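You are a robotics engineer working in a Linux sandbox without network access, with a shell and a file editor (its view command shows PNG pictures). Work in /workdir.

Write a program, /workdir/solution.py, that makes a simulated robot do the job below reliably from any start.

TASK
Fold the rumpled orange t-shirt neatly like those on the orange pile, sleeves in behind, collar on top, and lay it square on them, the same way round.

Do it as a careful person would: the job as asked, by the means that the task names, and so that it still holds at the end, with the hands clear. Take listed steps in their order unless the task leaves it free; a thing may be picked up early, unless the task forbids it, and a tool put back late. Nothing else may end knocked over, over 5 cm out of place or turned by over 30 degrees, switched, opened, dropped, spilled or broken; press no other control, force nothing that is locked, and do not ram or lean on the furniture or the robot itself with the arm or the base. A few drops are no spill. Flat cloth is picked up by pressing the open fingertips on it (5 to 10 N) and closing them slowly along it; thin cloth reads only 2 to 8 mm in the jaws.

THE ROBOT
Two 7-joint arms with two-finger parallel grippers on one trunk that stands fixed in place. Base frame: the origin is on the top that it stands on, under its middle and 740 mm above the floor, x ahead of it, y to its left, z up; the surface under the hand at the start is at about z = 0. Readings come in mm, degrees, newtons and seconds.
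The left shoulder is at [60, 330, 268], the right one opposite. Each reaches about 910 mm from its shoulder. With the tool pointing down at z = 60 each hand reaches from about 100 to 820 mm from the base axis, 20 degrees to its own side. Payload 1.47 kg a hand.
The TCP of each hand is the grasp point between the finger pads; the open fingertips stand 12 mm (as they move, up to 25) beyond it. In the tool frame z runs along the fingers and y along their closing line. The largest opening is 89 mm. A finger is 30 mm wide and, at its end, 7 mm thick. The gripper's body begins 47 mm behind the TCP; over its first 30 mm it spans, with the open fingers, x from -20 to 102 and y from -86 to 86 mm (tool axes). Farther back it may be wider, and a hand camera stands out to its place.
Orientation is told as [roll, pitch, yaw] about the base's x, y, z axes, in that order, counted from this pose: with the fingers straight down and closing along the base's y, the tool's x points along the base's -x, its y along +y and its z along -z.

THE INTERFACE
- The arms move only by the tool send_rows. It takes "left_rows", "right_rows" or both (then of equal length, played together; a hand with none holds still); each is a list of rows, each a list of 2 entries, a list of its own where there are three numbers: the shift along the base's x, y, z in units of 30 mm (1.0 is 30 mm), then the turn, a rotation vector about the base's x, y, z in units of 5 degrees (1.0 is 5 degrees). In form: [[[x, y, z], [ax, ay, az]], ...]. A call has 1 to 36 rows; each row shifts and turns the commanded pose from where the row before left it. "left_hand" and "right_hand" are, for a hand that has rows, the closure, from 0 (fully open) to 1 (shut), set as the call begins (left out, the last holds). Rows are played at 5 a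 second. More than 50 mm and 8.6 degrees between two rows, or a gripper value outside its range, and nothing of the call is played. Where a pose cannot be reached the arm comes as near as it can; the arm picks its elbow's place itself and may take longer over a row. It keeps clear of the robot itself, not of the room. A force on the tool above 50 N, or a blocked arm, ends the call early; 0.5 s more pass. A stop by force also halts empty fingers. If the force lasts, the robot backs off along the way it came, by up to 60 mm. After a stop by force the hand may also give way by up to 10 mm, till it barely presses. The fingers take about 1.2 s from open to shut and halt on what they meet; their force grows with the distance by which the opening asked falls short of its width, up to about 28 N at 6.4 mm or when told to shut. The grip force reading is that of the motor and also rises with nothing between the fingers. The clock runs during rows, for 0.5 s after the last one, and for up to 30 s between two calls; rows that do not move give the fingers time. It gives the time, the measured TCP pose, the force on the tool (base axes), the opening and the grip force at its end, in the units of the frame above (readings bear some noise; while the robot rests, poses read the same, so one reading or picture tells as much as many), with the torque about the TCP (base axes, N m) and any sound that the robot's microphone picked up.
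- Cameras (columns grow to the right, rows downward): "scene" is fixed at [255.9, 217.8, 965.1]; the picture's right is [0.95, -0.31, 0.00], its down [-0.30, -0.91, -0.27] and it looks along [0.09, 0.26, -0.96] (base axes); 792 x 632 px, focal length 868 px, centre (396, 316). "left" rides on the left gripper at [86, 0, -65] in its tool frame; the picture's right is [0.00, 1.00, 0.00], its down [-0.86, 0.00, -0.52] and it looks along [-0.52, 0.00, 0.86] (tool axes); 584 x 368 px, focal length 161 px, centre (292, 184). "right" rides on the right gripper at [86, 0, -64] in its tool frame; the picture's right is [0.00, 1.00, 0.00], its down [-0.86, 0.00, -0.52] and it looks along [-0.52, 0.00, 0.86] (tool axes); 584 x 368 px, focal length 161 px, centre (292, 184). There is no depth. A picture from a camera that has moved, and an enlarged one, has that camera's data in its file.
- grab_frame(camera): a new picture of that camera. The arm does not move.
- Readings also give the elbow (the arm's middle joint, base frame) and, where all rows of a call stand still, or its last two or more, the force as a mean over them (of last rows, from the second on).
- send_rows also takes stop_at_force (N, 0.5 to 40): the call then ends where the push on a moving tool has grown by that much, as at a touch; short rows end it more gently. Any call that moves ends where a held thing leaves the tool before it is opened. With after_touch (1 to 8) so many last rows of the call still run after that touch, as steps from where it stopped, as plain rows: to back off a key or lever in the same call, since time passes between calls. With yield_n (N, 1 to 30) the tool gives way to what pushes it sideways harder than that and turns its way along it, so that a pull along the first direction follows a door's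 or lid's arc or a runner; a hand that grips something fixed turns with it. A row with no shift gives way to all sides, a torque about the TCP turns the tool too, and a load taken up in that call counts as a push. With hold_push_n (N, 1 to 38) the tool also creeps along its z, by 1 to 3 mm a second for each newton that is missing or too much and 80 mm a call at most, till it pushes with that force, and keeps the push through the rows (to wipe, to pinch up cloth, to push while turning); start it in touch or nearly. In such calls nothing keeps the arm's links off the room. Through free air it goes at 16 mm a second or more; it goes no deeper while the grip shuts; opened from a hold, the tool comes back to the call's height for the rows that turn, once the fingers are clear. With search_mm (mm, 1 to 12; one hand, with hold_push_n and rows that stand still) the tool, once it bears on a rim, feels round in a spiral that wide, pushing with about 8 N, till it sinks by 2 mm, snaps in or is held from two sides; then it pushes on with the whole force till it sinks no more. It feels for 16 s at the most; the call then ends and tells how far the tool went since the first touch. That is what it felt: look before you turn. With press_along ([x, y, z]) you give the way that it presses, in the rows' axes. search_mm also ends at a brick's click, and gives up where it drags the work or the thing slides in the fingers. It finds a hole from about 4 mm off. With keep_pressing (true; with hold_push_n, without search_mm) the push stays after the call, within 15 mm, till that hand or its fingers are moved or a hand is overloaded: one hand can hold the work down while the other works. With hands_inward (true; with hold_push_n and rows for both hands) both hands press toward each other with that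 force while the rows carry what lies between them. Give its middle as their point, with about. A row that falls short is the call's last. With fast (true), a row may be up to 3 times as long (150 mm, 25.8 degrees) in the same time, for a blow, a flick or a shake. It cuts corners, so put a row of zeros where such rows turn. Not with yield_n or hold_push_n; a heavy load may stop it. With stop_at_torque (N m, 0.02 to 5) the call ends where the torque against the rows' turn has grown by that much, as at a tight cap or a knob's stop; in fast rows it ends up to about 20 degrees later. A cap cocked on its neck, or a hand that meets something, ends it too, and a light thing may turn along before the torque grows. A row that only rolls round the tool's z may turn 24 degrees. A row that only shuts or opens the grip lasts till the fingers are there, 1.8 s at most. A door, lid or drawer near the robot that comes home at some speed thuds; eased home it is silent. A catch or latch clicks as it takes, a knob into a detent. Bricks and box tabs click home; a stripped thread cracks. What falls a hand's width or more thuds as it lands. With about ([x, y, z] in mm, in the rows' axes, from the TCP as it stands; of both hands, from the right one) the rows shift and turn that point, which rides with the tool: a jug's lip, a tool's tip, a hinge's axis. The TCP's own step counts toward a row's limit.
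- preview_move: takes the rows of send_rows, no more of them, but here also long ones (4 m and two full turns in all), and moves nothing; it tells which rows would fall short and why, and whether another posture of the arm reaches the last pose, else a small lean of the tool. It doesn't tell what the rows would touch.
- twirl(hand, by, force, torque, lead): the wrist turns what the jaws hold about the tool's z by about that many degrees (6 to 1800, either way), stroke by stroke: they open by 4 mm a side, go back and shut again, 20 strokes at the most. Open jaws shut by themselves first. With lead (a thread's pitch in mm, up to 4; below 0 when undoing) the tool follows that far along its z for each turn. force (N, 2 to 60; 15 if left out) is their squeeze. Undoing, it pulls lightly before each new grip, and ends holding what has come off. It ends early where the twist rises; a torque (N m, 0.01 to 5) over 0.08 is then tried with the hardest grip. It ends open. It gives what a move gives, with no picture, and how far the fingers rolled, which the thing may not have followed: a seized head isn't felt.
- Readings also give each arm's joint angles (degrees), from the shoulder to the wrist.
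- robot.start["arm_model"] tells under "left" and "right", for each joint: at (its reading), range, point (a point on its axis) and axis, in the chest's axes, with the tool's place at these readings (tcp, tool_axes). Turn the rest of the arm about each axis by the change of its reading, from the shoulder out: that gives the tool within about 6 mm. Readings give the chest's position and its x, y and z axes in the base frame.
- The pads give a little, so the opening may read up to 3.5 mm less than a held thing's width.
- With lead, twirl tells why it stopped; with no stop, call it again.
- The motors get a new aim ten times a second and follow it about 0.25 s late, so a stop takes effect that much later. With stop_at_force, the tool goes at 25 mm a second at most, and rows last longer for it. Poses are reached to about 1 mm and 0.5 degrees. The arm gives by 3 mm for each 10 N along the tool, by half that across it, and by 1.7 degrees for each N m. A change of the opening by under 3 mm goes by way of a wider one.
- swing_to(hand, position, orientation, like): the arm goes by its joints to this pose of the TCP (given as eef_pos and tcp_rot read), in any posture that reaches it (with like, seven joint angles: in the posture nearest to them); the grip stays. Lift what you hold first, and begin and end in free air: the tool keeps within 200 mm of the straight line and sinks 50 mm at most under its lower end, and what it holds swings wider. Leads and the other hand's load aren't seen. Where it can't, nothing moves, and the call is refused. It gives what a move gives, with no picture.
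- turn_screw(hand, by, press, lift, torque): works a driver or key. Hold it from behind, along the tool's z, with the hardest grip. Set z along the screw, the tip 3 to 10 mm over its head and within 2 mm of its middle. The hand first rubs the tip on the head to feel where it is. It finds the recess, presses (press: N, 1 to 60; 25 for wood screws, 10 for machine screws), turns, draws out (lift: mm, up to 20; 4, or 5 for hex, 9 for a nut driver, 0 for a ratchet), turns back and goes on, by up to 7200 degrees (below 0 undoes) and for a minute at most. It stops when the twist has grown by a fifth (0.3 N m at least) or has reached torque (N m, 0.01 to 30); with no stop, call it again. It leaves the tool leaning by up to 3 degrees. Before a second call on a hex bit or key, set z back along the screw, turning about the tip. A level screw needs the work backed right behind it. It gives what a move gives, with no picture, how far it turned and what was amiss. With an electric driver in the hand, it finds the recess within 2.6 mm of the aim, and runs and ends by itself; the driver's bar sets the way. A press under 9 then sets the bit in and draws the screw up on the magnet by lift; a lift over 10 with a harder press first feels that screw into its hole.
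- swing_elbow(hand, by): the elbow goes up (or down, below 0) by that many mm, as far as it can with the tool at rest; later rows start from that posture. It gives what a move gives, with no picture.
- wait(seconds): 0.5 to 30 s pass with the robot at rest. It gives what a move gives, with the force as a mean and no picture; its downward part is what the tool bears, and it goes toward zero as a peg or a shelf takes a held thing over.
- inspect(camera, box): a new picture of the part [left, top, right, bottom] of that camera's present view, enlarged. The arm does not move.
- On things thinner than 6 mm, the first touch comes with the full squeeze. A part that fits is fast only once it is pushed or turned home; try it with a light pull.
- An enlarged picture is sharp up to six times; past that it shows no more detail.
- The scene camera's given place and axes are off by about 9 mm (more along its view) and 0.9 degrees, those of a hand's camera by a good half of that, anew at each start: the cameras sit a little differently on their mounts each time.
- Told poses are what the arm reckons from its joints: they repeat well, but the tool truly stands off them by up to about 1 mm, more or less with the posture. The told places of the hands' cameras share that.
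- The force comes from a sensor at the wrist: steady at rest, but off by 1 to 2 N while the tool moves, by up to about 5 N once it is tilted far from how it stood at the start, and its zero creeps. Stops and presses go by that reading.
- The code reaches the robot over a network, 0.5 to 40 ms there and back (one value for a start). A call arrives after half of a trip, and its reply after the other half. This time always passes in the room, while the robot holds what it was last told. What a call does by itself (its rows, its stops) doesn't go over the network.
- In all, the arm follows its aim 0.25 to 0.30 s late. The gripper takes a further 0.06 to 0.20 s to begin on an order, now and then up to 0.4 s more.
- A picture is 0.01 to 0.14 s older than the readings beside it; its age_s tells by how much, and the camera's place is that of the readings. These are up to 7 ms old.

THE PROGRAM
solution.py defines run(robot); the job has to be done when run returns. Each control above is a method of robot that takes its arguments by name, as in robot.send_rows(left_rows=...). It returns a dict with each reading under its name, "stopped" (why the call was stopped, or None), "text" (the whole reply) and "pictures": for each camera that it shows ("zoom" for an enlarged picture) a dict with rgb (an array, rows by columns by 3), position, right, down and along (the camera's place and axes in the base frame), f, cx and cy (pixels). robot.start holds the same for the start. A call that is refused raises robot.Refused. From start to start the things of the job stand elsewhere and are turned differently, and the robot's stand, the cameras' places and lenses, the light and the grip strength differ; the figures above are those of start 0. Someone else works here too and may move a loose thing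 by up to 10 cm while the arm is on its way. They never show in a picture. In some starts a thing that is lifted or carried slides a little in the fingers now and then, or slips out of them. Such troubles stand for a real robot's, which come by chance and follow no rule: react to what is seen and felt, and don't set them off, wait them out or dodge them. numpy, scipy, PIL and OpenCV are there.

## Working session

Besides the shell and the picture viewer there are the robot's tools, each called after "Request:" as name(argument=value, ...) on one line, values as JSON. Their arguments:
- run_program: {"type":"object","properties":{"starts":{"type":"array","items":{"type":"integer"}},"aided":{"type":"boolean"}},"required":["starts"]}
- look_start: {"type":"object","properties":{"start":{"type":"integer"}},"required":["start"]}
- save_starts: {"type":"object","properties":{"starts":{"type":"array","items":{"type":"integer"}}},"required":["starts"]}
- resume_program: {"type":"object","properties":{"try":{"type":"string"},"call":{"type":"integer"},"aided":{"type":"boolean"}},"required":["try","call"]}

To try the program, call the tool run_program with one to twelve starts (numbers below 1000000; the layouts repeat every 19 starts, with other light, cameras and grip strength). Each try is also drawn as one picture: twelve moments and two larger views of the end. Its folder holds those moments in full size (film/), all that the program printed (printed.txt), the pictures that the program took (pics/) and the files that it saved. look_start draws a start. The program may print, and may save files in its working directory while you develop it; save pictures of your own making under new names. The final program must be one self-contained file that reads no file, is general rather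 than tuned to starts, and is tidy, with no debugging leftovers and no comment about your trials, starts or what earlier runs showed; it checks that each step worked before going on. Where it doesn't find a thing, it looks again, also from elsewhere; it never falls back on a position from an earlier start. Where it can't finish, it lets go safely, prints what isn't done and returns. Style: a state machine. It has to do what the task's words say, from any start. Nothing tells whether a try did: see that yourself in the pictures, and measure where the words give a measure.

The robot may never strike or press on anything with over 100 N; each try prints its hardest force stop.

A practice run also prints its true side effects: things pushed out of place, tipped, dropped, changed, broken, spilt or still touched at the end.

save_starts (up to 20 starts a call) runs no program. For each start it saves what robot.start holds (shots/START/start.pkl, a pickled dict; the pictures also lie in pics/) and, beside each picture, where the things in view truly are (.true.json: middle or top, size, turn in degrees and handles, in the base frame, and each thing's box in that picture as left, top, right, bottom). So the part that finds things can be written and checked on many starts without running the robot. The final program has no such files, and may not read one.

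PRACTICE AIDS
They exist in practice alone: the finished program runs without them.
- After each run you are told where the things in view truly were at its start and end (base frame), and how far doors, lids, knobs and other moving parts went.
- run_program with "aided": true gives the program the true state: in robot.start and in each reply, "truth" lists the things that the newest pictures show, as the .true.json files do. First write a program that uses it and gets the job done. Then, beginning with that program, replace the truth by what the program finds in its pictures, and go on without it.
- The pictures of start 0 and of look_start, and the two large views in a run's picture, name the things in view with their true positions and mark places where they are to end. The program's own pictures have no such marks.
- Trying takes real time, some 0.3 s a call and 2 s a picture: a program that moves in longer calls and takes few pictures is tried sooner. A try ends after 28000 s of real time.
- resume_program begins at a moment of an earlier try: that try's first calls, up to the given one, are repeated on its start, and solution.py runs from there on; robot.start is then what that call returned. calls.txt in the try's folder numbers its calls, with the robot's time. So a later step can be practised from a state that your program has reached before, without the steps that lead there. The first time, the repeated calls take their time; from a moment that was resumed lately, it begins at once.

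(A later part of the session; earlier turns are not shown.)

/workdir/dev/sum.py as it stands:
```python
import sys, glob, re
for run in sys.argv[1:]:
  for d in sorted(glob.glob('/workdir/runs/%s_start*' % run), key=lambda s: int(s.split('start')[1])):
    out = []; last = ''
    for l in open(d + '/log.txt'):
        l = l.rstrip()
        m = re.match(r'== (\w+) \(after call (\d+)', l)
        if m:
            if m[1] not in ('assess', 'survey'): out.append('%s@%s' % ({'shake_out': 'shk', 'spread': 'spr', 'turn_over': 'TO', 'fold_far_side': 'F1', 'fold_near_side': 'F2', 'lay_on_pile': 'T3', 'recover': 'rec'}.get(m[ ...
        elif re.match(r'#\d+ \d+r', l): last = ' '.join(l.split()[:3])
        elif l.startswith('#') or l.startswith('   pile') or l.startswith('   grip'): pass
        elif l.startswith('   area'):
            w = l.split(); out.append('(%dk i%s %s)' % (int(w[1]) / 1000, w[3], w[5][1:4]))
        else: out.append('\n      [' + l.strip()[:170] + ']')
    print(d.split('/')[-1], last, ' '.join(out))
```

```bash
cd /workdir; sed -n 292,330p src/c_job.py; cat dev/mk.sh; cat dev/wrap.py
```

```text
        shirt = self.look()
        if shirt is None:
            return self.take_from_pile
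        if shirt.area > 75000:
            shirt.recognise(self.catalogue)
        if shirt.fit > .86 and self.turns < MOST_TURNS:
            near, far = sorted((1, -1), key=lambda side: shirt.pose.place(vec(side * 150, 150))[0])
            face_up = len(shirt.ink) > 1200
            self.turns += 1
            if face_up and shirt.fit > .93 and shirt.area > 140000:
                self.grip = self.fold_line(near)
                if self.grip:
                    return self.fold_far_side
            for across in (142, 175, 210, 245):
                for side in (far, near) if face_up and self.turns % 3 else (near, far):
                    self.grip = self.side_grip(side, across)
                    if self.grip:
                        return self.turn_over
        self.grip = grasp('left', *self.loose_end(shirt))
        return self.shake_out

    def take_from_pile(self):
        """The shirt is on the pile, or lost."""
        if self.follow_pile('right') and not self.placings:
            raise Hopeless('the shirt is nowhere to be seen')
        pile = self.pile
        corner = pile.centre + turning(pile.angle) @ vec(-80, 70)
        self.grip = grasp('left', corner, pile.angle, pile.top + 15)
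        self.arms.move(right=[ASIDE['right']])
        return self.shake_out

    def draw_out(self):
        """Hang the shirt from the left hand and lay it out long, its lowest tip toward the right hand."""
        arms = self.arms
        start = max(240., footprint(self.pile)[:, 1].max() + 50)
        tip = arms.tip('left')
        way = [vec(tip[0], tip[1], max(tip[2], 130)), vec(LANE, max(start, (tip[1] + start) / 2), max(tip[2], 450)),
               vec(LANE, start, 610)]
        arms.move(rest=2, left=[Aim(point, azimuth('left', point)) for point in way])
#!/bin/bash
# mk.sh 'python lines'  -> development build;  mk.sh final -> final build
cd /workdir
cat src/a_vision.py src/b_arms.py src/c_job.py > core.py
if [ "$1" = final ]; then cp core.py solution.py; else (cat core.py dev/wrap.py; echo "$1") > solution.py; fi
python3 -m py_compile solution.py && echo built


# ======================================================= development wrapper
import os, pickle, time, builtins, traceback
_log = open('log.txt', 'a', buffering=1)
def print(*a): builtins.print(*a, file=_log)
START = int(os.getcwd().rsplit('start', 1)[1].split('_')[0])
I = lambda a: np.round(a).astype(int).tolist()
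class Spy:
    def __init__(s, robot):
        s.r, s.start, s.Refused, s.k, s.t0, s.job, s.state = robot, robot.start, robot.Refused, CALL0, time.time(), None, ''
    def send_rows(s, **kw):
        rep = s.r.send_rows(**kw); s.k += 1
        line = '#%d %.0fr %.1fs' % (s.k, time.time() - s.t0, rep['clock'])
        for h in HANDS:
            if h + '_rows' in kw:
                line += ' | %s %s F%s w%.1f ex%d' % (h[0].upper(), I(rep[h + '_eef_pos']), rep[h + '_contact_force'], rep[h + '_gripper_width'], rep[h + '_elbow'][0])
        print(line, ' '.join(k for k in kw if k in ('hold_push_n', 'stop_at_force')))
        for t in rep['text'].split('\n'):
            if ': [' not in t and not any(k in t for k in ('clock', 'gripper_width', 'finger_force', 'truth', 'so far', 'as much as was asked')): print('     !', t[:200])
        s.tell(rep)
        return rep
    def swing_elbow(s, **kw):
        b = s.job.arms.readings[kw['hand'] + '_elbow']; rep = s.r.swing_elbow(**kw); s.k += 1
        print('#%d %.0fr %.1fs swing %s' % (s.k, time.time() - s.t0, rep['clock'], kw['hand']), I(b), I(rep[kw['hand'] + '_elbow']), rep['stopped'] or '')
        return rep
    def tell(s, rep):
        for t in rep.get('truth') or []:
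            if t['name'] == 'orange t-shirt' and VERBOSE: print('     truth', I(t['own_corners']), 'neck', I(t['neck']), t['lies_open'])
    def keep(s, rep, cam, key):
        s.k += 1
        pic = dict(rep['pictures'][key]); pic['jpg'] = cv2.imencode('.jpg', pic.pop('rgb'), [1, 96])[1]
        j = s.job
        name = '%03d_%s_%s' % (s.k, s.state, cam)
        print('#%d picture %s' % (s.k, name))
        pickle.dump({'pic': pic, 'truth': rep.get('truth'), 'mount': j.arms.mount.get(cam), 'pile': tuple(j.pile) if j.pile else None, 'edge': j.table_edge, 'axis': j.axis}, open(name + '.pkl', 'wb'))
        return rep
    def grab_frame(s, camera): return s.keep(s.r.grab_frame(camera=camera), camera, camera)
    def inspect(s, camera, box): return s.keep(s.r.inspect(camera=camera, box=box), camera, 'zoom')
def save_job(job, name):
    d = {k: v for k, v in job.__dict__.items() if k not in ('arms', 'catalogue', 'shirt', 'clearance', 'pile') and not callable(v)}
    d['pile'] = tuple(job.pile) if job.pile else None
    d['grip'] = None
    pickle.dump((d, job.arms.mount, job.arms.first, job.arms.robot.start['arm_model']), open(name, 'wb'))
def traced(name):
    f = getattr(Job, name)
    def g(self):
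        spy = self.arms.robot; spy.state = name
        print('== %s (after call %d)' % (name, spy.k))
        if name in ('turn_over', 'fold_far_side'): print('   grip', I(np.array(self.grip)), round(bearing(self.grip[1] - self.grip[0])))
        if name in ('shake_out', 'spread'): print('   grip', I(self.grip.tip), round(self.grip.heading))
        if STOP_AT(name, self): print('stopping'); self.look(); return None
        try:
            return f(self)
        finally:
            if name == 'survey': print('   pile', np.round(self.pile.centre, 1), np.round(self.pile[1:5], 1), 'edge', self.table_edge, {h: np.round(m, 2).tolist() for h, m in self.arms.mount.items()})
            if name == 'assess' and self.shirt: print('   area', self.shirt.area, 'ink', len(self.shirt.ink), 'fit %.3f' % self.shirt.fit, self.shirt.pose and np.round(self.shirt.pose.values, 2).tolist())
            save_job(self, 'job.pk')
    g.__name__ = name
    setattr(Job, name, g)
for _n in ('survey', 'assess', 'take_from_pile', 'shake_out', 'spread', 'turn_over', 'fold_far_side', 'fold_near_side', 'lay_on_pile', 'check', 'recover'): traced(_n)
_strip = Strip.__init__
def _s(self, shirt, guess):
    _strip(self, shirt, guess)
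    print('   strip angle %.1f wav %.1f collar %.1f miss %.1f len %.0f' % (self.angle, self.waviness, self.collar, self.collar_miss, self.length), 'widths', [round(b - a) for a, b in (self.sides(f, f + 70) for f in range(50, 420, 70))])
Strip.__init__ = _s
CALL0, VERBOSE, RESUME = 0, False, None
VARIANT = [START & 1, START >> 1 & 1, START >> 2 & 1]
STOP_AT = lambda name, job: False
def run(robot):
    try:
        spy = Spy(robot)
        if RESUME:
            d, mount, first, model = pickle.load(open('/workdir/runs/%s/job.pk' % RESUME[0], 'rb'))
            spy.start = {**robot.start, 'arm_model': model, 'pictures': {h: first[h][0] for h in HANDS}}
        job = spy.job = Job(spy)
        if RESUME:
            job.__dict__.update(d); job.pile = Pile(*d['pile']); job.arms.mount, job.arms.first = mount, first
            job.turns = job.placings = 0
            job.__dict__.update(RESUME[2] if len(RESUME) > 2 else {})
            job.survey = getattr(job, RESUME[1])
        job.run()
    except Exception:
        print(traceback.format_exc()); raise
AGAIN = 0
_check = Job.check
def check(self):
    nxt = _check(self)
    if nxt is None:
        print('   PASSED')
        if self.arms.readings['clock'] < AGAIN: return self.take_from_pile
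    return nxt
Job.check = check
```

```bash
cd /workdir; cat src/a_vision.py
```

```text
"""Fold a rumpled t-shirt like those on the pile and lay it square on them.

The shirt is shaken out and laid flat with its collar to the robot's right, both
sides are folded onto its back, and the strip is folded in half as it is laid on
the pile. Every step starts from a fresh look; what went wrong is spread again.
Lengths are in mm and angles in degrees, in the base frame.
"""
import math
from collections import namedtuple

import cv2
import numpy as np
from scipy.optimize import least_squares, minimize
from scipy.spatial.transform import Rotation

HANDS = ('left', 'right')
UP = np.array([0., 0., 1.])


# ---------------------------------------------------------------- geometry

def vec(*values):
    return np.array(values, float)


def unit(angle):
    return vec(math.cos(math.radians(angle)), math.sin(math.radians(angle)))


def bearing(v):
    return math.degrees(math.atan2(v[1], v[0]))


def wrap(angle, about=0., period=360.):
    return (angle - about + period / 2) % period - period / 2 + about


def turning(angle):
    return np.column_stack([unit(angle), unit(angle + 90)])


def at(xy, z):
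    return vec(xy[0], xy[1], z)


def dist(a, b):
    return float(np.linalg.norm(np.subtract(a, b)))


def densify(corners, spacing):
    """Evenly spaced points round a closed polygon."""
    sides = zip(corners, np.roll(corners, -1, axis=0))
    return np.vstack([np.linspace(a, b, max(1, round(dist(a, b) / spacing)), endpoint=False)
                      for a, b in sides])


def rectangle(centre, angle, length, width):
    corners = vec((1, 1), (-1, 1), (-1, -1), (1, -1)) * (length / 2, width / 2)
    return centre + corners @ turning(angle).T


# ------------------------------------------------------ maps of the table top

MAP_ORIGIN = vec(0, -400)
MAP_SHAPE = (1320, 720)      # one pixel to the mm; rows run along y


def disc(diameter):
    return cv2.getStructuringElement(cv2.MORPH_ELLIPSE, (diameter, diameter))


def morph(mask, operation, diameter):
    return cv2.morphologyEx(mask.astype(np.uint8), operation, disc(diameter)) > 0


def draw(polygons, cell=1):
    mask = np.zeros((MAP_SHAPE[0] // cell, MAP_SHAPE[1] // cell), np.uint8)
    for polygon in polygons:
        if len(polygon) > 2:
            pixels = (polygon - MAP_ORIGIN - (cell - 1) / 2) / cell
            cv2.fillPoly(mask, [np.round(pixels * 16).astype(np.int32)], 1, shift=4)
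    return mask.view(bool)


def sample(grid, points):
    pixels = np.round(points - MAP_ORIGIN).astype(int)
    return grid[np.clip(pixels[..., 1], 0, MAP_SHAPE[0] - 1), np.clip(pixels[..., 0], 0, MAP_SHAPE[1] - 1)]


def points_of(mask):
    return np.argwhere(mask)[:, ::-1] + MAP_ORIGIN


def outlines(mask, least_area):
    """Outer outlines of the mask's blobs, the largest first."""
    found = cv2.findContours(mask.astype(np.uint8), cv2.RETR_EXTERNAL, cv2.CHAIN_APPROX_NONE)[0]
    found = sorted((c for c in found if cv2.contourArea(c) >= least_area), key=cv2.contourArea, reverse=True)
    return [c[:, 0] + MAP_ORIGIN for c in found]


def depth_in(mask):
    """Distance to the mask's edge: positive inside, negative outside."""
    inner, outer = (cv2.distanceTransform(m.astype(np.uint8), cv2.DIST_L2, 5) for m in (mask, ~mask))
    return np.where(mask, inner - .5, .5 - outer)


class Camera:
    """A picture and where it was taken; mount corrects the told place and axes."""

    def __init__(self, picture, mount=np.zeros(6)):
        axes = np.column_stack([picture['right'], picture['down'], picture['along']])
        self.picture = picture
        self.position = picture['position'] + axes @ mount[:3]
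        self.axes = axes @ Rotation.from_rotvec(mount[3:], degrees=True).as_matrix()
        self.lens = vec((picture['f'], 0, picture['cx'] - .5), (0, picture['f'], picture['cy'] - .5), (0, 0, 1))

    def project(self, points):
        rays = (np.asarray(points, float) - self.position) @ self.axes @ self.lens.T
        return rays[..., :2] / np.maximum(rays[..., 2:], 1.)

    def onto(self, points, z):
        """Where the sight lines through the points meet the level z."""
        rays = np.asarray(points, float) - self.position
        return (self.position + rays * (z - self.position[2]) / rays[..., 2:])[..., :2]

    def plan(self, z):
        """The picture redrawn as a map of the level z."""
        plane = np.column_stack([(1, 0, 0), (0, 1, 0), at(MAP_ORIGIN, z) - self.position])
        return cv2.warpPerspective(self.picture['rgb'], self.lens @ self.axes.T @ plane, MAP_SHAPE[::-1],
                                   flags=cv2.INTER_LINEAR | cv2.WARP_INVERSE_MAP)


class View:
    """What a camera shows of one level, sorted by colour."""

    def __init__(self, camera, z):
        self.camera, self.z = camera, z
        r, g, b = cv2.split(cv2.GaussianBlur(camera.plan(z), (0, 0), 1).astype(np.float32))
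        hue = (g - b) / np.maximum(r - b, 1)
        self.seen = morph(r + g + b > 0, cv2.MORPH_ERODE, 9)
        self.table = (g > 1.05 * r) & (g > 1.05 * b) & (g > 35)
        self.orange = morph((r - g > .22 * r) & (r - b > .45 * r) & (hue > .24) & (hue < .56) & (r > 40),
                            cv2.MORPH_OPEN, 5)
        self.cloth = draw(outlines(morph(self.orange, cv2.MORPH_CLOSE, 5), 300))
        self.paleness = b / np.maximum(r, 1)
        self.ink = morph(self.cloth, cv2.MORPH_ERODE, 9) & (self.paleness > .5) & (r > g) & (r > 110)

    def clutter(self):
        """Whatever is neither table nor orange cloth."""
        return morph(self.seen & ~self.table & ~self.cloth, cv2.MORPH_OPEN, 21)


# ------------------------------------------------------------------ the pile

Pile = namedtuple('Pile', 'centre angle length width top ink')
Pile.__doc__ = 'angle points from the collar to the fold; ink is the print, in the axes of the pile.'


def edge_bearing(outline, guess):
    """Bearing of a rectangle's sides, from the parts of its outline that run straight."""
    chords = np.roll(outline, -60, axis=0) - outline
    bearings = wrap(np.degrees(np.arctan2(chords[:, 1], chords[:, 0])), guess, 90)
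    return float(np.median(bearings[abs(bearings - guess) < 12])) if (abs(bearings - guess) < 12).any() else guess


def find_pile(view):
    """The most rectangular orange thing that shows a whole print."""
    best, best_fill = None, .85
    for outline in outlines(view.cloth, 25000):
        blob = draw([outline])
        ink, body = points_of(view.ink & blob), points_of(blob)
        if len(ink) < 600:
            continue
        angle = bearing(np.linalg.eigh(np.cov(ink.T))[1][:, 0])
        if (ink.mean(0) - body.mean(0)) @ unit(angle) < 0:
            angle += 180
        angle = wrap(edge_bearing(outline, angle))
        low, high = np.percentile(body @ turning(angle), [3, 97], axis=0)
        length, width = (high - low) / .94
        fill = len(body) / (length * width)
        if fill > best_fill and 160 < width < 300 and 180 < length < 330:
            centre = turning(angle) @ vec((low[0] + high[0]) / 2, ink.mean(0) @ unit(angle + 90))
            best = Pile(centre, angle, length, width, view.z, (ink - centre) @ turning(angle))
            best_fill = fill
    return best


def footprint(pile, end_margin=0., side_margin=0.):
    return rectangle(pile.centre, pile.angle, pile.length + 2 * end_margin, pile.width + 2 * side_margin)


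def print_of(pile):
    return pile.centre + pile.ink @ turning(pile.angle).T


def print_middle(view, pile):
    """The weighted middle of the pile's print, to a fraction of a mm."""
    near = morph(draw([cv2.convexHull(np.float32(print_of(pile)))[:, 0]]), cv2.MORPH_DILATE, 17)
    near &= morph(view.cloth, cv2.MORPH_ERODE, 9)
    weights = np.clip((view.paleness[near] - np.median(view.paleness[near]) - .08) / .4, 0, 1)
    return at(weights @ points_of(near) / weights.sum(), view.z)


def pile_shadow(pile, view, margin):
    """The part of the view's map that the pile hides."""
    box = [at(corner, z) for corner in footprint(pile, margin, margin) for z in (0, pile.top)]
    return draw([cv2.convexHull(view.camera.onto(box, view.z).astype(np.float32))[:, 0]])


def match_print(pile, view, reach, turn):
    """Where the view shows the pile's print: the pile as it would then lie, and how well that fits."""
    picture = cv2.GaussianBlur(view.ink.astype(np.float32), (0, 0), 2.5)
    half = int(np.abs(pile.ink).max()) + 30
    picture = cv2.copyMakeBorder(picture, *[half + reach] * 4, cv2.BORDER_CONSTANT)
    x, y = np.round(pile.centre - MAP_ORIGIN).astype(int)
    window = picture[y:y + 2 * (half + reach) + 1, x:x + 2 * (half + reach) + 1]
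    best = (pile, 0.)
    for angle in pile.angle + np.arange(-turn, turn + 1, 1.5):
        pattern = np.zeros((2 * half + 1, 2 * half + 1), np.float32)
        columns, rows = np.round(pile.ink @ turning(angle).T + half).astype(int).T
        pattern[rows, columns] = 1
        scores = cv2.matchTemplate(window, cv2.GaussianBlur(pattern, (0, 0), 2.5), cv2.TM_CCORR_NORMED)
        _, score, _, place = cv2.minMaxLoc(scores)
        if score > best[1]:
            best = (pile._replace(centre=vec(x, y) + MAP_ORIGIN + place - reach, angle=angle), score)
    return best


def calibrate(sightings):
    """The camera's mount and the height of a mark, from sightings (camera, mark) made from all sides."""
    def errors(unknown):
        misses = [Camera(camera.picture, unknown[:6]).project(unknown[6:]) - camera.project(mark)
                  for camera, mark in sightings]
        scales = [[dist(camera.position, mark) / camera.picture['f']] for camera, mark in sightings]
        return np.concatenate([(np.array(misses) * scales).ravel() / .6, unknown[:3] / 3, unknown[3:6] / .35])
    solution = least_squares(errors, vec(*np.zeros(6), *sightings[0][1]), loss='soft_l1', f_scale=2).x
    return solution[:6], float(solution[8])


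# ------------------------------------------------------------------ the shirt
# The flat shirt has its own axes: u across from the middle, v from the collar to the hem.

HALF_WIDTH, LENGTH = 177., 486.
NECK, SHOULDER_SEAM = vec(58, 0), vec(150, 38)
SLEEVE_TIP, HEM_CORNER = vec(268, 112), vec(HALF_WIDTH, LENGTH)
HALF_OUTLINE = vec((20, 19), (38, 14), (50, 7), NECK, (72, 8), SHOULDER_SEAM, SLEEVE_TIP, (215, 204),
                   (HALF_WIDTH, 194), HEM_CORNER)
OUTLINE = densify(np.vstack([HALF_OUTLINE, HALF_OUTLINE[::-1] * (-1, 1)]), 5)
MIDDLE = vec(0, 225)
CHEST = vec(0, 150)
CELL = 3


class Pose:
    """A shirt lying with one straight fold at most: x, y, angle, fold angle, fold distance, two shrinkages."""
    STEP = vec(12, 12, 5, 8, 15, .04, .04)

    def __init__(self, values):
        self.values = np.asarray(values, float)
        self.angle, self.normal, self.fold = self.values[2], unit(self.values[3]), self.values[4]

    def beyond(self, points):
        return (points - MIDDLE) @ self.normal - self.fold

    def place(self, points):
        folded = points - MIDDLE - 2 * np.maximum(self.beyond(points), 0)[..., None] * self.normal
        return self.values[:2] + (folded * (1 - self.values[5:])) @ turning(self.angle).T

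    def layers(self):
        placed, over = self.place(OUTLINE), self.beyond(OUTLINE) > 0
        return placed[~over], placed[over]

    def covered(self, point):
        """Whether another part of the shirt lies on or under this point."""
        beyond = self.beyond(point)
        other = self.layers()[0 if beyond > 0 else 1].astype(np.float32)
        return abs(beyond) > 55 and len(other) > 2 and cv2.pointPolygonTest(other, self.place(point), True) > -12


def radial_profile(points, centre):
    offsets = points - centre
    bins = (np.degrees(np.arctan2(offsets[:, 1], offsets[:, 0])) // 6).astype(int) % 60
    profile = np.zeros(60)
    np.maximum.at(profile, bins, np.hypot(*offsets.T))
    return profile


def fold_catalogue():
    """Folded shapes with their centroids and radial profiles, to start the fit from."""
    folds = [(angle, fold) for angle in range(0, 360, 12) for fold in range(0, 260, 35)]
    entries = []
    for angle, fold in folds:
        layers = Pose((360, 260, 0, angle, fold, 0, 0)).layers()
        if len(layers[1]) > 15 or not entries or fold == 245 and angle == 0:
            centroid = np.argwhere(draw(layers, CELL)).mean(0)[::-1] * CELL + MAP_ORIGIN
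            entries.append((angle, fold, vec(360, 260) - centroid, radial_profile(np.vstack(layers), centroid)))
    return entries


class Shirt:
    """The loose shirt as one view shows it."""

    def __init__(self, view, outline, hidden):
        self.outline, self.mask = outline, draw([outline])
        self.ink = points_of(view.ink & self.mask)
        self.centre = points_of(self.mask).mean(0)
        self.area = int(self.mask.sum())
        self.depth = depth_in(self.mask)
        self.hidden = morph(hidden, cv2.MORPH_DILATE, 9)
        self.pose, self.fit = None, 0.

    def recognise(self, catalogue):
        """Fit the folded pattern to the outline; fit is their overlap, from 0 to 1."""
        def coarse(mask):
            return cv2.resize(mask.astype(np.float32), None, fx=1 / CELL, fy=1 / CELL, interpolation=cv2.INTER_AREA)
        inside = coarse(morph(self.mask, cv2.MORPH_DILATE, 3))
        outside = (1 - inside) * (1 - coarse(self.hidden))
        total = inside.sum()

        def misfit(values):
            mask = draw(Pose(values).layers(), CELL).view(np.uint8)
            count = cv2.countNonZero(mask)
            overlap = cv2.mean(inside, mask)[0] * count / (total + cv2.mean(outside, mask)[0] * count)
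            return 1 - overlap + .8 * (values[5:] ** 2).sum() + 8 * (np.minimum(values[5:], 0) ** 2).sum()

        def refine(values, evaluations):
            simplex = values + np.vstack([np.zeros(7), np.diag(Pose.STEP)])
            found = minimize(misfit, values, method='Nelder-Mead',
                             options={'initial_simplex': simplex, 'maxfev': evaluations})
            return found.fun, found.x

        seen = radial_profile(self.outline, self.centre)
        turned = np.array([np.roll(seen, -k) for k in range(60)]) / seen.mean()
        guesses = []
        for angle, fold, offset, profile in catalogue:
            gaps = np.abs(turned - profile / profile.mean()).mean(1)
            dips = np.flatnonzero((gaps <= np.roll(gaps, 1)) & (gaps <= np.roll(gaps, -1)))
            for k in dips[np.argsort(gaps[dips])[:2]]:
                values = vec(*(self.centre + turning(6 * k) @ offset), 6 * k, angle, fold, .03, .03)
                guesses.append((misfit(values), values))
        for keep, evaluations in ((24, 70), (7, 200), (2, 350)):
            guesses = [refine(values, evaluations) for _, values in sorted(guesses, key=lambda g: g[0])[:keep]]
        cost, values = min(guesses, key=lambda g: g[0])
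        self.pose, self.fit = Pose(values), 1 - cost

    def snap(self, points, pivot, reach=40, turn=15):
        """Shift and turn the points onto the outline: gives that move, and the mean miss that is left."""
        shifts = np.mgrid[-reach:reach + 1:2, -reach:reach + 1:2].reshape(2, -1).T
        best = (np.inf,)
        for angle in np.arange(-turn, turn + 1, 2.5):
            tried = pivot + (points - pivot) @ turning(angle).T + shifts[:, None]
            misses = np.where(sample(self.hidden, tried), 3, np.minimum(abs(sample(self.depth, tried)), 12)).mean(1)
            costs = misses + np.hypot(*shifts.T) / 60 + abs(angle) / 40
            k = int(np.argmin(costs))
            if costs[k] < best[0]:
                best = (costs[k], angle, shifts[k], misses[k])
        _, angle, shift, miss = best
        return (lambda p: pivot + (p - pivot) @ turning(angle).T + shift), float(miss)

    def local(self, mark, radius):
        """A map from the pattern to the table that holds near the mark, and its mean miss."""
        near = OUTLINE[np.hypot(*(OUTLINE - mark).T) < radius]
        near = near[(self.pose.beyond(near) > 0) == (self.pose.beyond(mark) > 0)]
        move, miss = self.snap(self.pose.place(near), self.pose.place(mark))
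        return (lambda p: move(self.pose.place(p))), miss

    def corner(self, guess, outward, reach=60):
        """The point of the outline near the guess that lies farthest in that direction."""
        gaps = np.hypot(*(self.outline - guess).T)
        near = self.outline[gaps < max(reach, gaps.min() + 15)]
        return near[np.argmax(near @ outward)]

    def within(self, point, depth):
        """The nearest place that lies that deep inside the outline."""
        inner = points_of(self.depth >= min(depth, self.depth.max()))
        return inner[np.argmin(np.hypot(*(inner - point).T))]
```

```bash
cd /workdir/dev; ls; python sum.py 027 2>&1 | cut -c1-220 | head -150; ls /workdir; ls /workdir/* -d; nproc
```

```text
crop.py
dbg1.py
dv.py
e1.py
e10.py
e11.py
e12.py
e13.py
e14.py
e15.py
e16.py
e17.py
e2.py
e3.py
e4.py
e5.py
e6.py
e7.py
e8.py
e9.py
elbow_test.py
f1err.py
fin.py
fit_test.py
gap.py
kin.py
land.py
lib.py
m2.py
m3.py
m4.py
mk.sh
mock.py
ov.py
ov2.py
ov3.py
pile_test.py
raw.py
show.py
sum.py
t3mock.py
vis.py
wrap.py
027_start3 #217 3316r 524.2s (28k i241 .00) shk@29 shk@40 spr@47 (92k i2076 .92) TO@58 (119k i877 .96) shk@70 spr@79 (125k i0 .94) shk@92 spr@99 (106k i723 .96) TO@110 (102k i0 .87) TO@121 (117k i0 .89) TO@132 (116k i189
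      [stopping] 
      [The shirt lies folded on the pile.]
027_start4 #210 2995r 503.9s (30k i188 .00) shk@31 shk@42 spr@49 (122k i2565 .93) TO@62 (127k i781 .95) shk@74 spr@82 (104k i315 .96) TO@93 (129k i0 .96) shk@105 spr@112 (129k i0 .95) shk@123 spr@136 (100k i0 .96) TO@149
      [strip angle 107.8 wav 6.7 collar 110.3 miss 2.9 len 476 widths [272, 329, 282, 282, 286, 281]] T3@188 
      [strip angle 109.2 wav 7.9 collar 112.3 miss 3.2 len 473 widths [214, 210, 209, 219, 220, 207]] check@206 
      [score 0.91 shift [-17.  24.] turn 1.5 beyond pile 32 shirt 55] 
      [check: it lies off the pile and something sticks out] take_from_pile@209 
      [stopping] 
      [The shirt lies folded on the pile.]
027_start5 #219 3101r 519.6s (30k i327 .00) shk@31 shk@42 spr@49 (95k i1620 .90) TO@60 (122k i1288 .91) TO@72 (124k i0 .90) shk@83 spr@90 
      [! stopped in row 13 (left hand): the held thing left the tool; the commanded pose is now the measured one] 
      [spread: the cloth slipped from the left hand] rec@95 (39k i990 .00) shk@104 shk@118 spr@125 (92k i0 .95) TO@136 (145k i0 .93) TO@150 (151k i2690 .96) F1@161 F2@169 
      [strip angle 107.5 wav 4.7 collar 98.3 miss 2.3 len 479 widths [288, 345, 290, 288, 288, 283]] T3@178 
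      [strip angle 108.5 wav 5.7 collar 111.6 miss 2.7 len 474 widths [219, 208, 208, 214, 215, 199]] check@197 
      [score 0.96 shift [-14.  26.] turn 7.5 beyond pile 39 shirt 67] 
      [check: it lies off the pile and it lies askew and something sticks out] take_from_pile@200 shk@202 shk@218 
      [stopping] 
      [The shirt lies folded on the pile.]
027_start6 #261 3385r 588.0s (31k i210 .00) shk@33 shk@44 spr@51 (104k i829 .93) TO@62 (139k i1476 .98) TO@74 (161k i0 .95) TO@85 (150k i1921 .96) F1@97 F2@105 
      [strip angle 96.1 wav 7.1 collar 118.8 miss 3.1 len 494 widths [288, 356, 303, 290, 292, 290]] T3@114 
      [strip angle 97.2 wav 7.0 collar 124.6 miss 3.2 len 491 widths [211, 212, 214, 215, 207, 199]] 
      [lay_on_pile: the strip is 199 to 215 mm wide, or lopsided] F1@119 F2@127 
      [strip angle 94.8 wav 2.1 collar 91.7 miss 1.9 len 491 widths [308, 343, 283, 285, 288, 288]] T3@136 
      [strip angle 95.0 wav 1.8 collar 95.9 miss 2.1 len 486 widths [218, 217, 218, 220, 220, 214]] check@154 
      [score 0.92 shift [-9.  7.] turn -1.5 beyond pile 33 shirt 35] 
      [check: it lies off the pile and something sticks out] take_from_pile@160 shk@162 shk@175 spr@182 (95k i950 .94) TO@199 (158k i0 .94) TO@210 (157k i2664 .96) F1@221 F2@229 
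      [strip angle 96.1 wav 4.4 collar 108.4 miss 3.2 len 491 widths [293, 351, 305, 294, 295, 291]] T3@238 
      [strip angle 97.6 wav 5.6 collar 124.4 miss 2.6 len 486 widths [224, 221, 220, 218, 216, 207]] 
      [! stopped in row 10 (right hand): the held thing left the tool; the commanded pose is now the measured one] 
      [lay_on_pile: the cloth slipped from the right hand] rec@246 (67k i0 .00) shk@260 
      [stopping] 
      [The shirt lies folded on the pile.]
027_start9 #227 3463r 527.2s (29k i245 .00) shk@29 shk@40 spr@47 (115k i2898 .94) TO@58 (115k i152 .92) shk@70 spr@77 (129k i0 .95) shk@88 spr@98 (78k i1124 .92) shk@109 spr@116 (71k i0 .00) shk@127 spr@134 (103k i0 .96)
      [strip angle 98.7 wav 2.6 collar 94.7 miss 2.9 len 483 widths [289, 350, 277, 270, 269, 267]] T3@173 
      [strip angle 98.9 wav 3.5 collar 112.8 miss 3.0 len 479 widths [205, 207, 209, 212, 209, 208]] check@193 
      [score 0.90 shift [ 4. 32.] turn 13.5 beyond pile 49 shirt 77] 
      [check: it lies off the pile and it lies askew and something sticks out] take_from_pile@200 shk@204 spr@211 (100k i0 .93) shk@226 
      [stopping] 
      [The shirt lies folded on the pile.]
027_start10 #259 3506r 589.8s (30k i198 .00) shk@29 shk@40 spr@47 (139k i0 .95) shk@60 spr@73 (98k i0 .93) TO@86 (141k i2998 .95) F1@99 F2@107 
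      [strip angle 99.0 wav 1.2 collar 112.2 miss 1.8 len 471 widths [314, 351, 294, 294, 293, 291]] T3@116 
      [strip angle 99.3 wav 2.2 collar 114.2 miss 1.9 len 469 widths [215, 214, 217, 219, 228, 225]] check@132 
      [score 0.95 shift [-12.  -1.] turn 4.5 beyond pile 27 shirt 26] 
      [check: it lies off the pile and something sticks out] take_from_pile@139 shk@141 spr@148 (88k i9 .90) TO@163 (147k i1845 .95) F1@175 F2@183 
      [strip angle 99.3 wav 1.6 collar 143.8 miss 2.6 len 482 widths [319, 371, 320, 289, 286, 290]] 
      [fold_near_side: the collar would not be in the middle] rec@186 (145k i0 .96) TO@191 (150k i2462 .96) F1@202 F2@210 
      [strip angle 99.6 wav 4.5 collar 104.3 miss 3.2 len 479 widths [281, 325, 297, 298, 294, 293]] T3@219 
      [strip angle 101.1 wav 4.9 collar 123.6 miss 3.2 len 478 widths [207, 206, 211, 211, 200, 195]] 
      [lay_on_pile: the strip is 195 to 211 mm wide, or lopsided] F1@222 F2@230 
      [strip angle 98.1 wav 2.7 collar 108.5 miss 3.3 len 487 widths [283, 325, 290, 295, 297, 293]] T3@239 
      [strip angle 99.6 wav 3.0 collar 115.2 miss 3.1 len 482 widths [209, 209, 209, 213, 206, 205]] check@255 
      [score 0.88 shift [-11.  21.] turn 1.5 beyond pile 50 shirt 46] 
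      [check: it lies off the pile and something sticks out] take_from_pile@258 
      [stopping] 
      [The shirt lies folded on the pile.]
027_start11 #207 3014r 518.8s (31k i322 .00) shk@29 shk@40 spr@47 (82k i1944 .85) shk@58 spr@65 (112k i0 .95) shk@76 spr@86 (123k i3387 .93) TO@99 (141k i2174 .96) TO@111 (139k i0 .93) TO@122 (144k i1608 .96) TO@133 (144
      [stopping] 
      [The shirt lies folded on the pile.]
027_start12 #208 3297r 520.4s (30k i155 .00) shk@31 shk@44 shk@55 shk@66 shk@77 shk@88 shk@99 shk@110 shk@121 spr@128 (85k i0 .92) TO@139 (151k i2332 .96) TO@150 (149k i0 .96) TO@161 (135k i1653 .94) TO@172 (118k i0 .91)
      [stopping] 
      [The shirt lies folded on the pile.]
027_start14 #212 2966r 508.4s (31k i195 .00) shk@29 shk@40 spr@47 (103k i731 .93) TO@58 (137k i1487 .94) TO@70 (131k i0 .90) TO@82 (151k i2495 .92) TO@93 (152k i2741 .94) TO@104 (151k i2591 .95) TO@117 (134k i0 .91) TO@1
      [! the left upper arm leant on something, up to 43 N] 
      [! stopped in row 15 (left hand): the arm was blocked (upper arm on something outside); the commanded pose is now the measured one] 
      [turn_over: the left hand fell short: stopped in row 15 (left hand): the arm was blocked (upper arm on something outside); the commanded pose is now the measured one] rec@190 (71k i839 .00) shk@211 
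      [stopping] 
      [The shirt lies folded on the pile.]
027_start15 #257 3629r 598.4s (30k i280 .00) shk@29 spr@36 (102k i0 .93) shk@49 spr@63 (98k i2314 .95) TO@74 (82k i0 .96) shk@85 spr@92 (121k i3022 .96) TO@103 (147k i0 .95) TO@114 (146k i2454 .97) F1@125 F2@133 
      [strip angle 96.4 wav 2.2 collar 108.2 miss 2.9 len 491 widths [305, 348, 283, 282, 282, 279]] T3@142 
      [strip angle 96.1 wav 2.2 collar 108.2 miss 3.1 len 487 widths [213, 216, 218, 222, 224, 225]] check@160 
      [score 0.91 shift [-20.  14.] turn 1.5 beyond pile 21 shirt 22] 
      [check: it lies off the pile and something sticks out] take_from_pile@166 shk@170 spr@178 (89k i238 .91) TO@193 (148k i2643 .96) TO@205 (146k i3096 .94) F1@216 F2@224 
      [strip angle 95.3 wav 2.7 collar 114.7 miss 3.1 len 493 widths [268, 335, 275, 264, 271, 275]] T3@233 
      [strip angle 96.3 wav 3.3 collar 114.6 miss 3.3 len 487 widths [216, 208, 210, 223, 220, 218]] check@251 
      [score 0.89 shift [-5. 18.] turn 3.0 beyond pile 36 shirt 54] 
      [check: it lies off the pile and something sticks out] take_from_pile@256 
      [stopping] 
      [The shirt lies folded on the pile.]
027_start16 #239 3348r 539.7s (31k i287 .00) shk@29 shk@40 spr@47 (79k i515 .85) shk@62 spr@69 (125k i0 .95) TO@80 (136k i0 .94) shk@92 spr@99 (76k i0 .88) shk@110 spr@118 (124k i0 .95) TO@129 (131k i1619 .94) TO@140 (14
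      [strip angle 108.4 wav 6.9 collar 98.9 miss 2.7 len 487 widths [300, 339, 303, 316, 327, 332]] 
      [fold_near_side: the hem does not lie spread and free] rec@173 (146k i0 .94) TO@178 (146k i2721 .96) F1@189 F2@197 
      [strip angle 107.2 wav 7.0 collar 124.7 miss 3.4 len 480 widths [271, 315, 300, 300, 297, 289]] 
      [fold_near_side: the collar would not be in the middle] rec@200 (134k i0 .91) shk@205 shk@218 spr@225 (97k i1732 .85) shk@238 
      [stopping] 
      [The shirt lies folded on the pile.]
027_start17 #201 3140r 505.6s (31k i187 .00) shk@31 shk@44 spr@51 (64k i0 .00) shk@66 spr@74 (108k i0 .95) shk@85 spr@95 (100k i1960 .95) TO@106 (72k i0 .00) shk@117 spr@124 (104k i2137 .94) TO@135 (139k i0 .93) shk@148 
      [stopping] 
      [The shirt lies folded on the pile.]
__pycache__
core.py
dev
pics
runs
shots
solution.py
src
start0
/workdir/__pycache__
/workdir/core.py
/workdir/dev
/workdir/pics
/workdir/runs
/workdir/shots
/workdir/solution.py
/workdir/src
/workdir/start0
2
```

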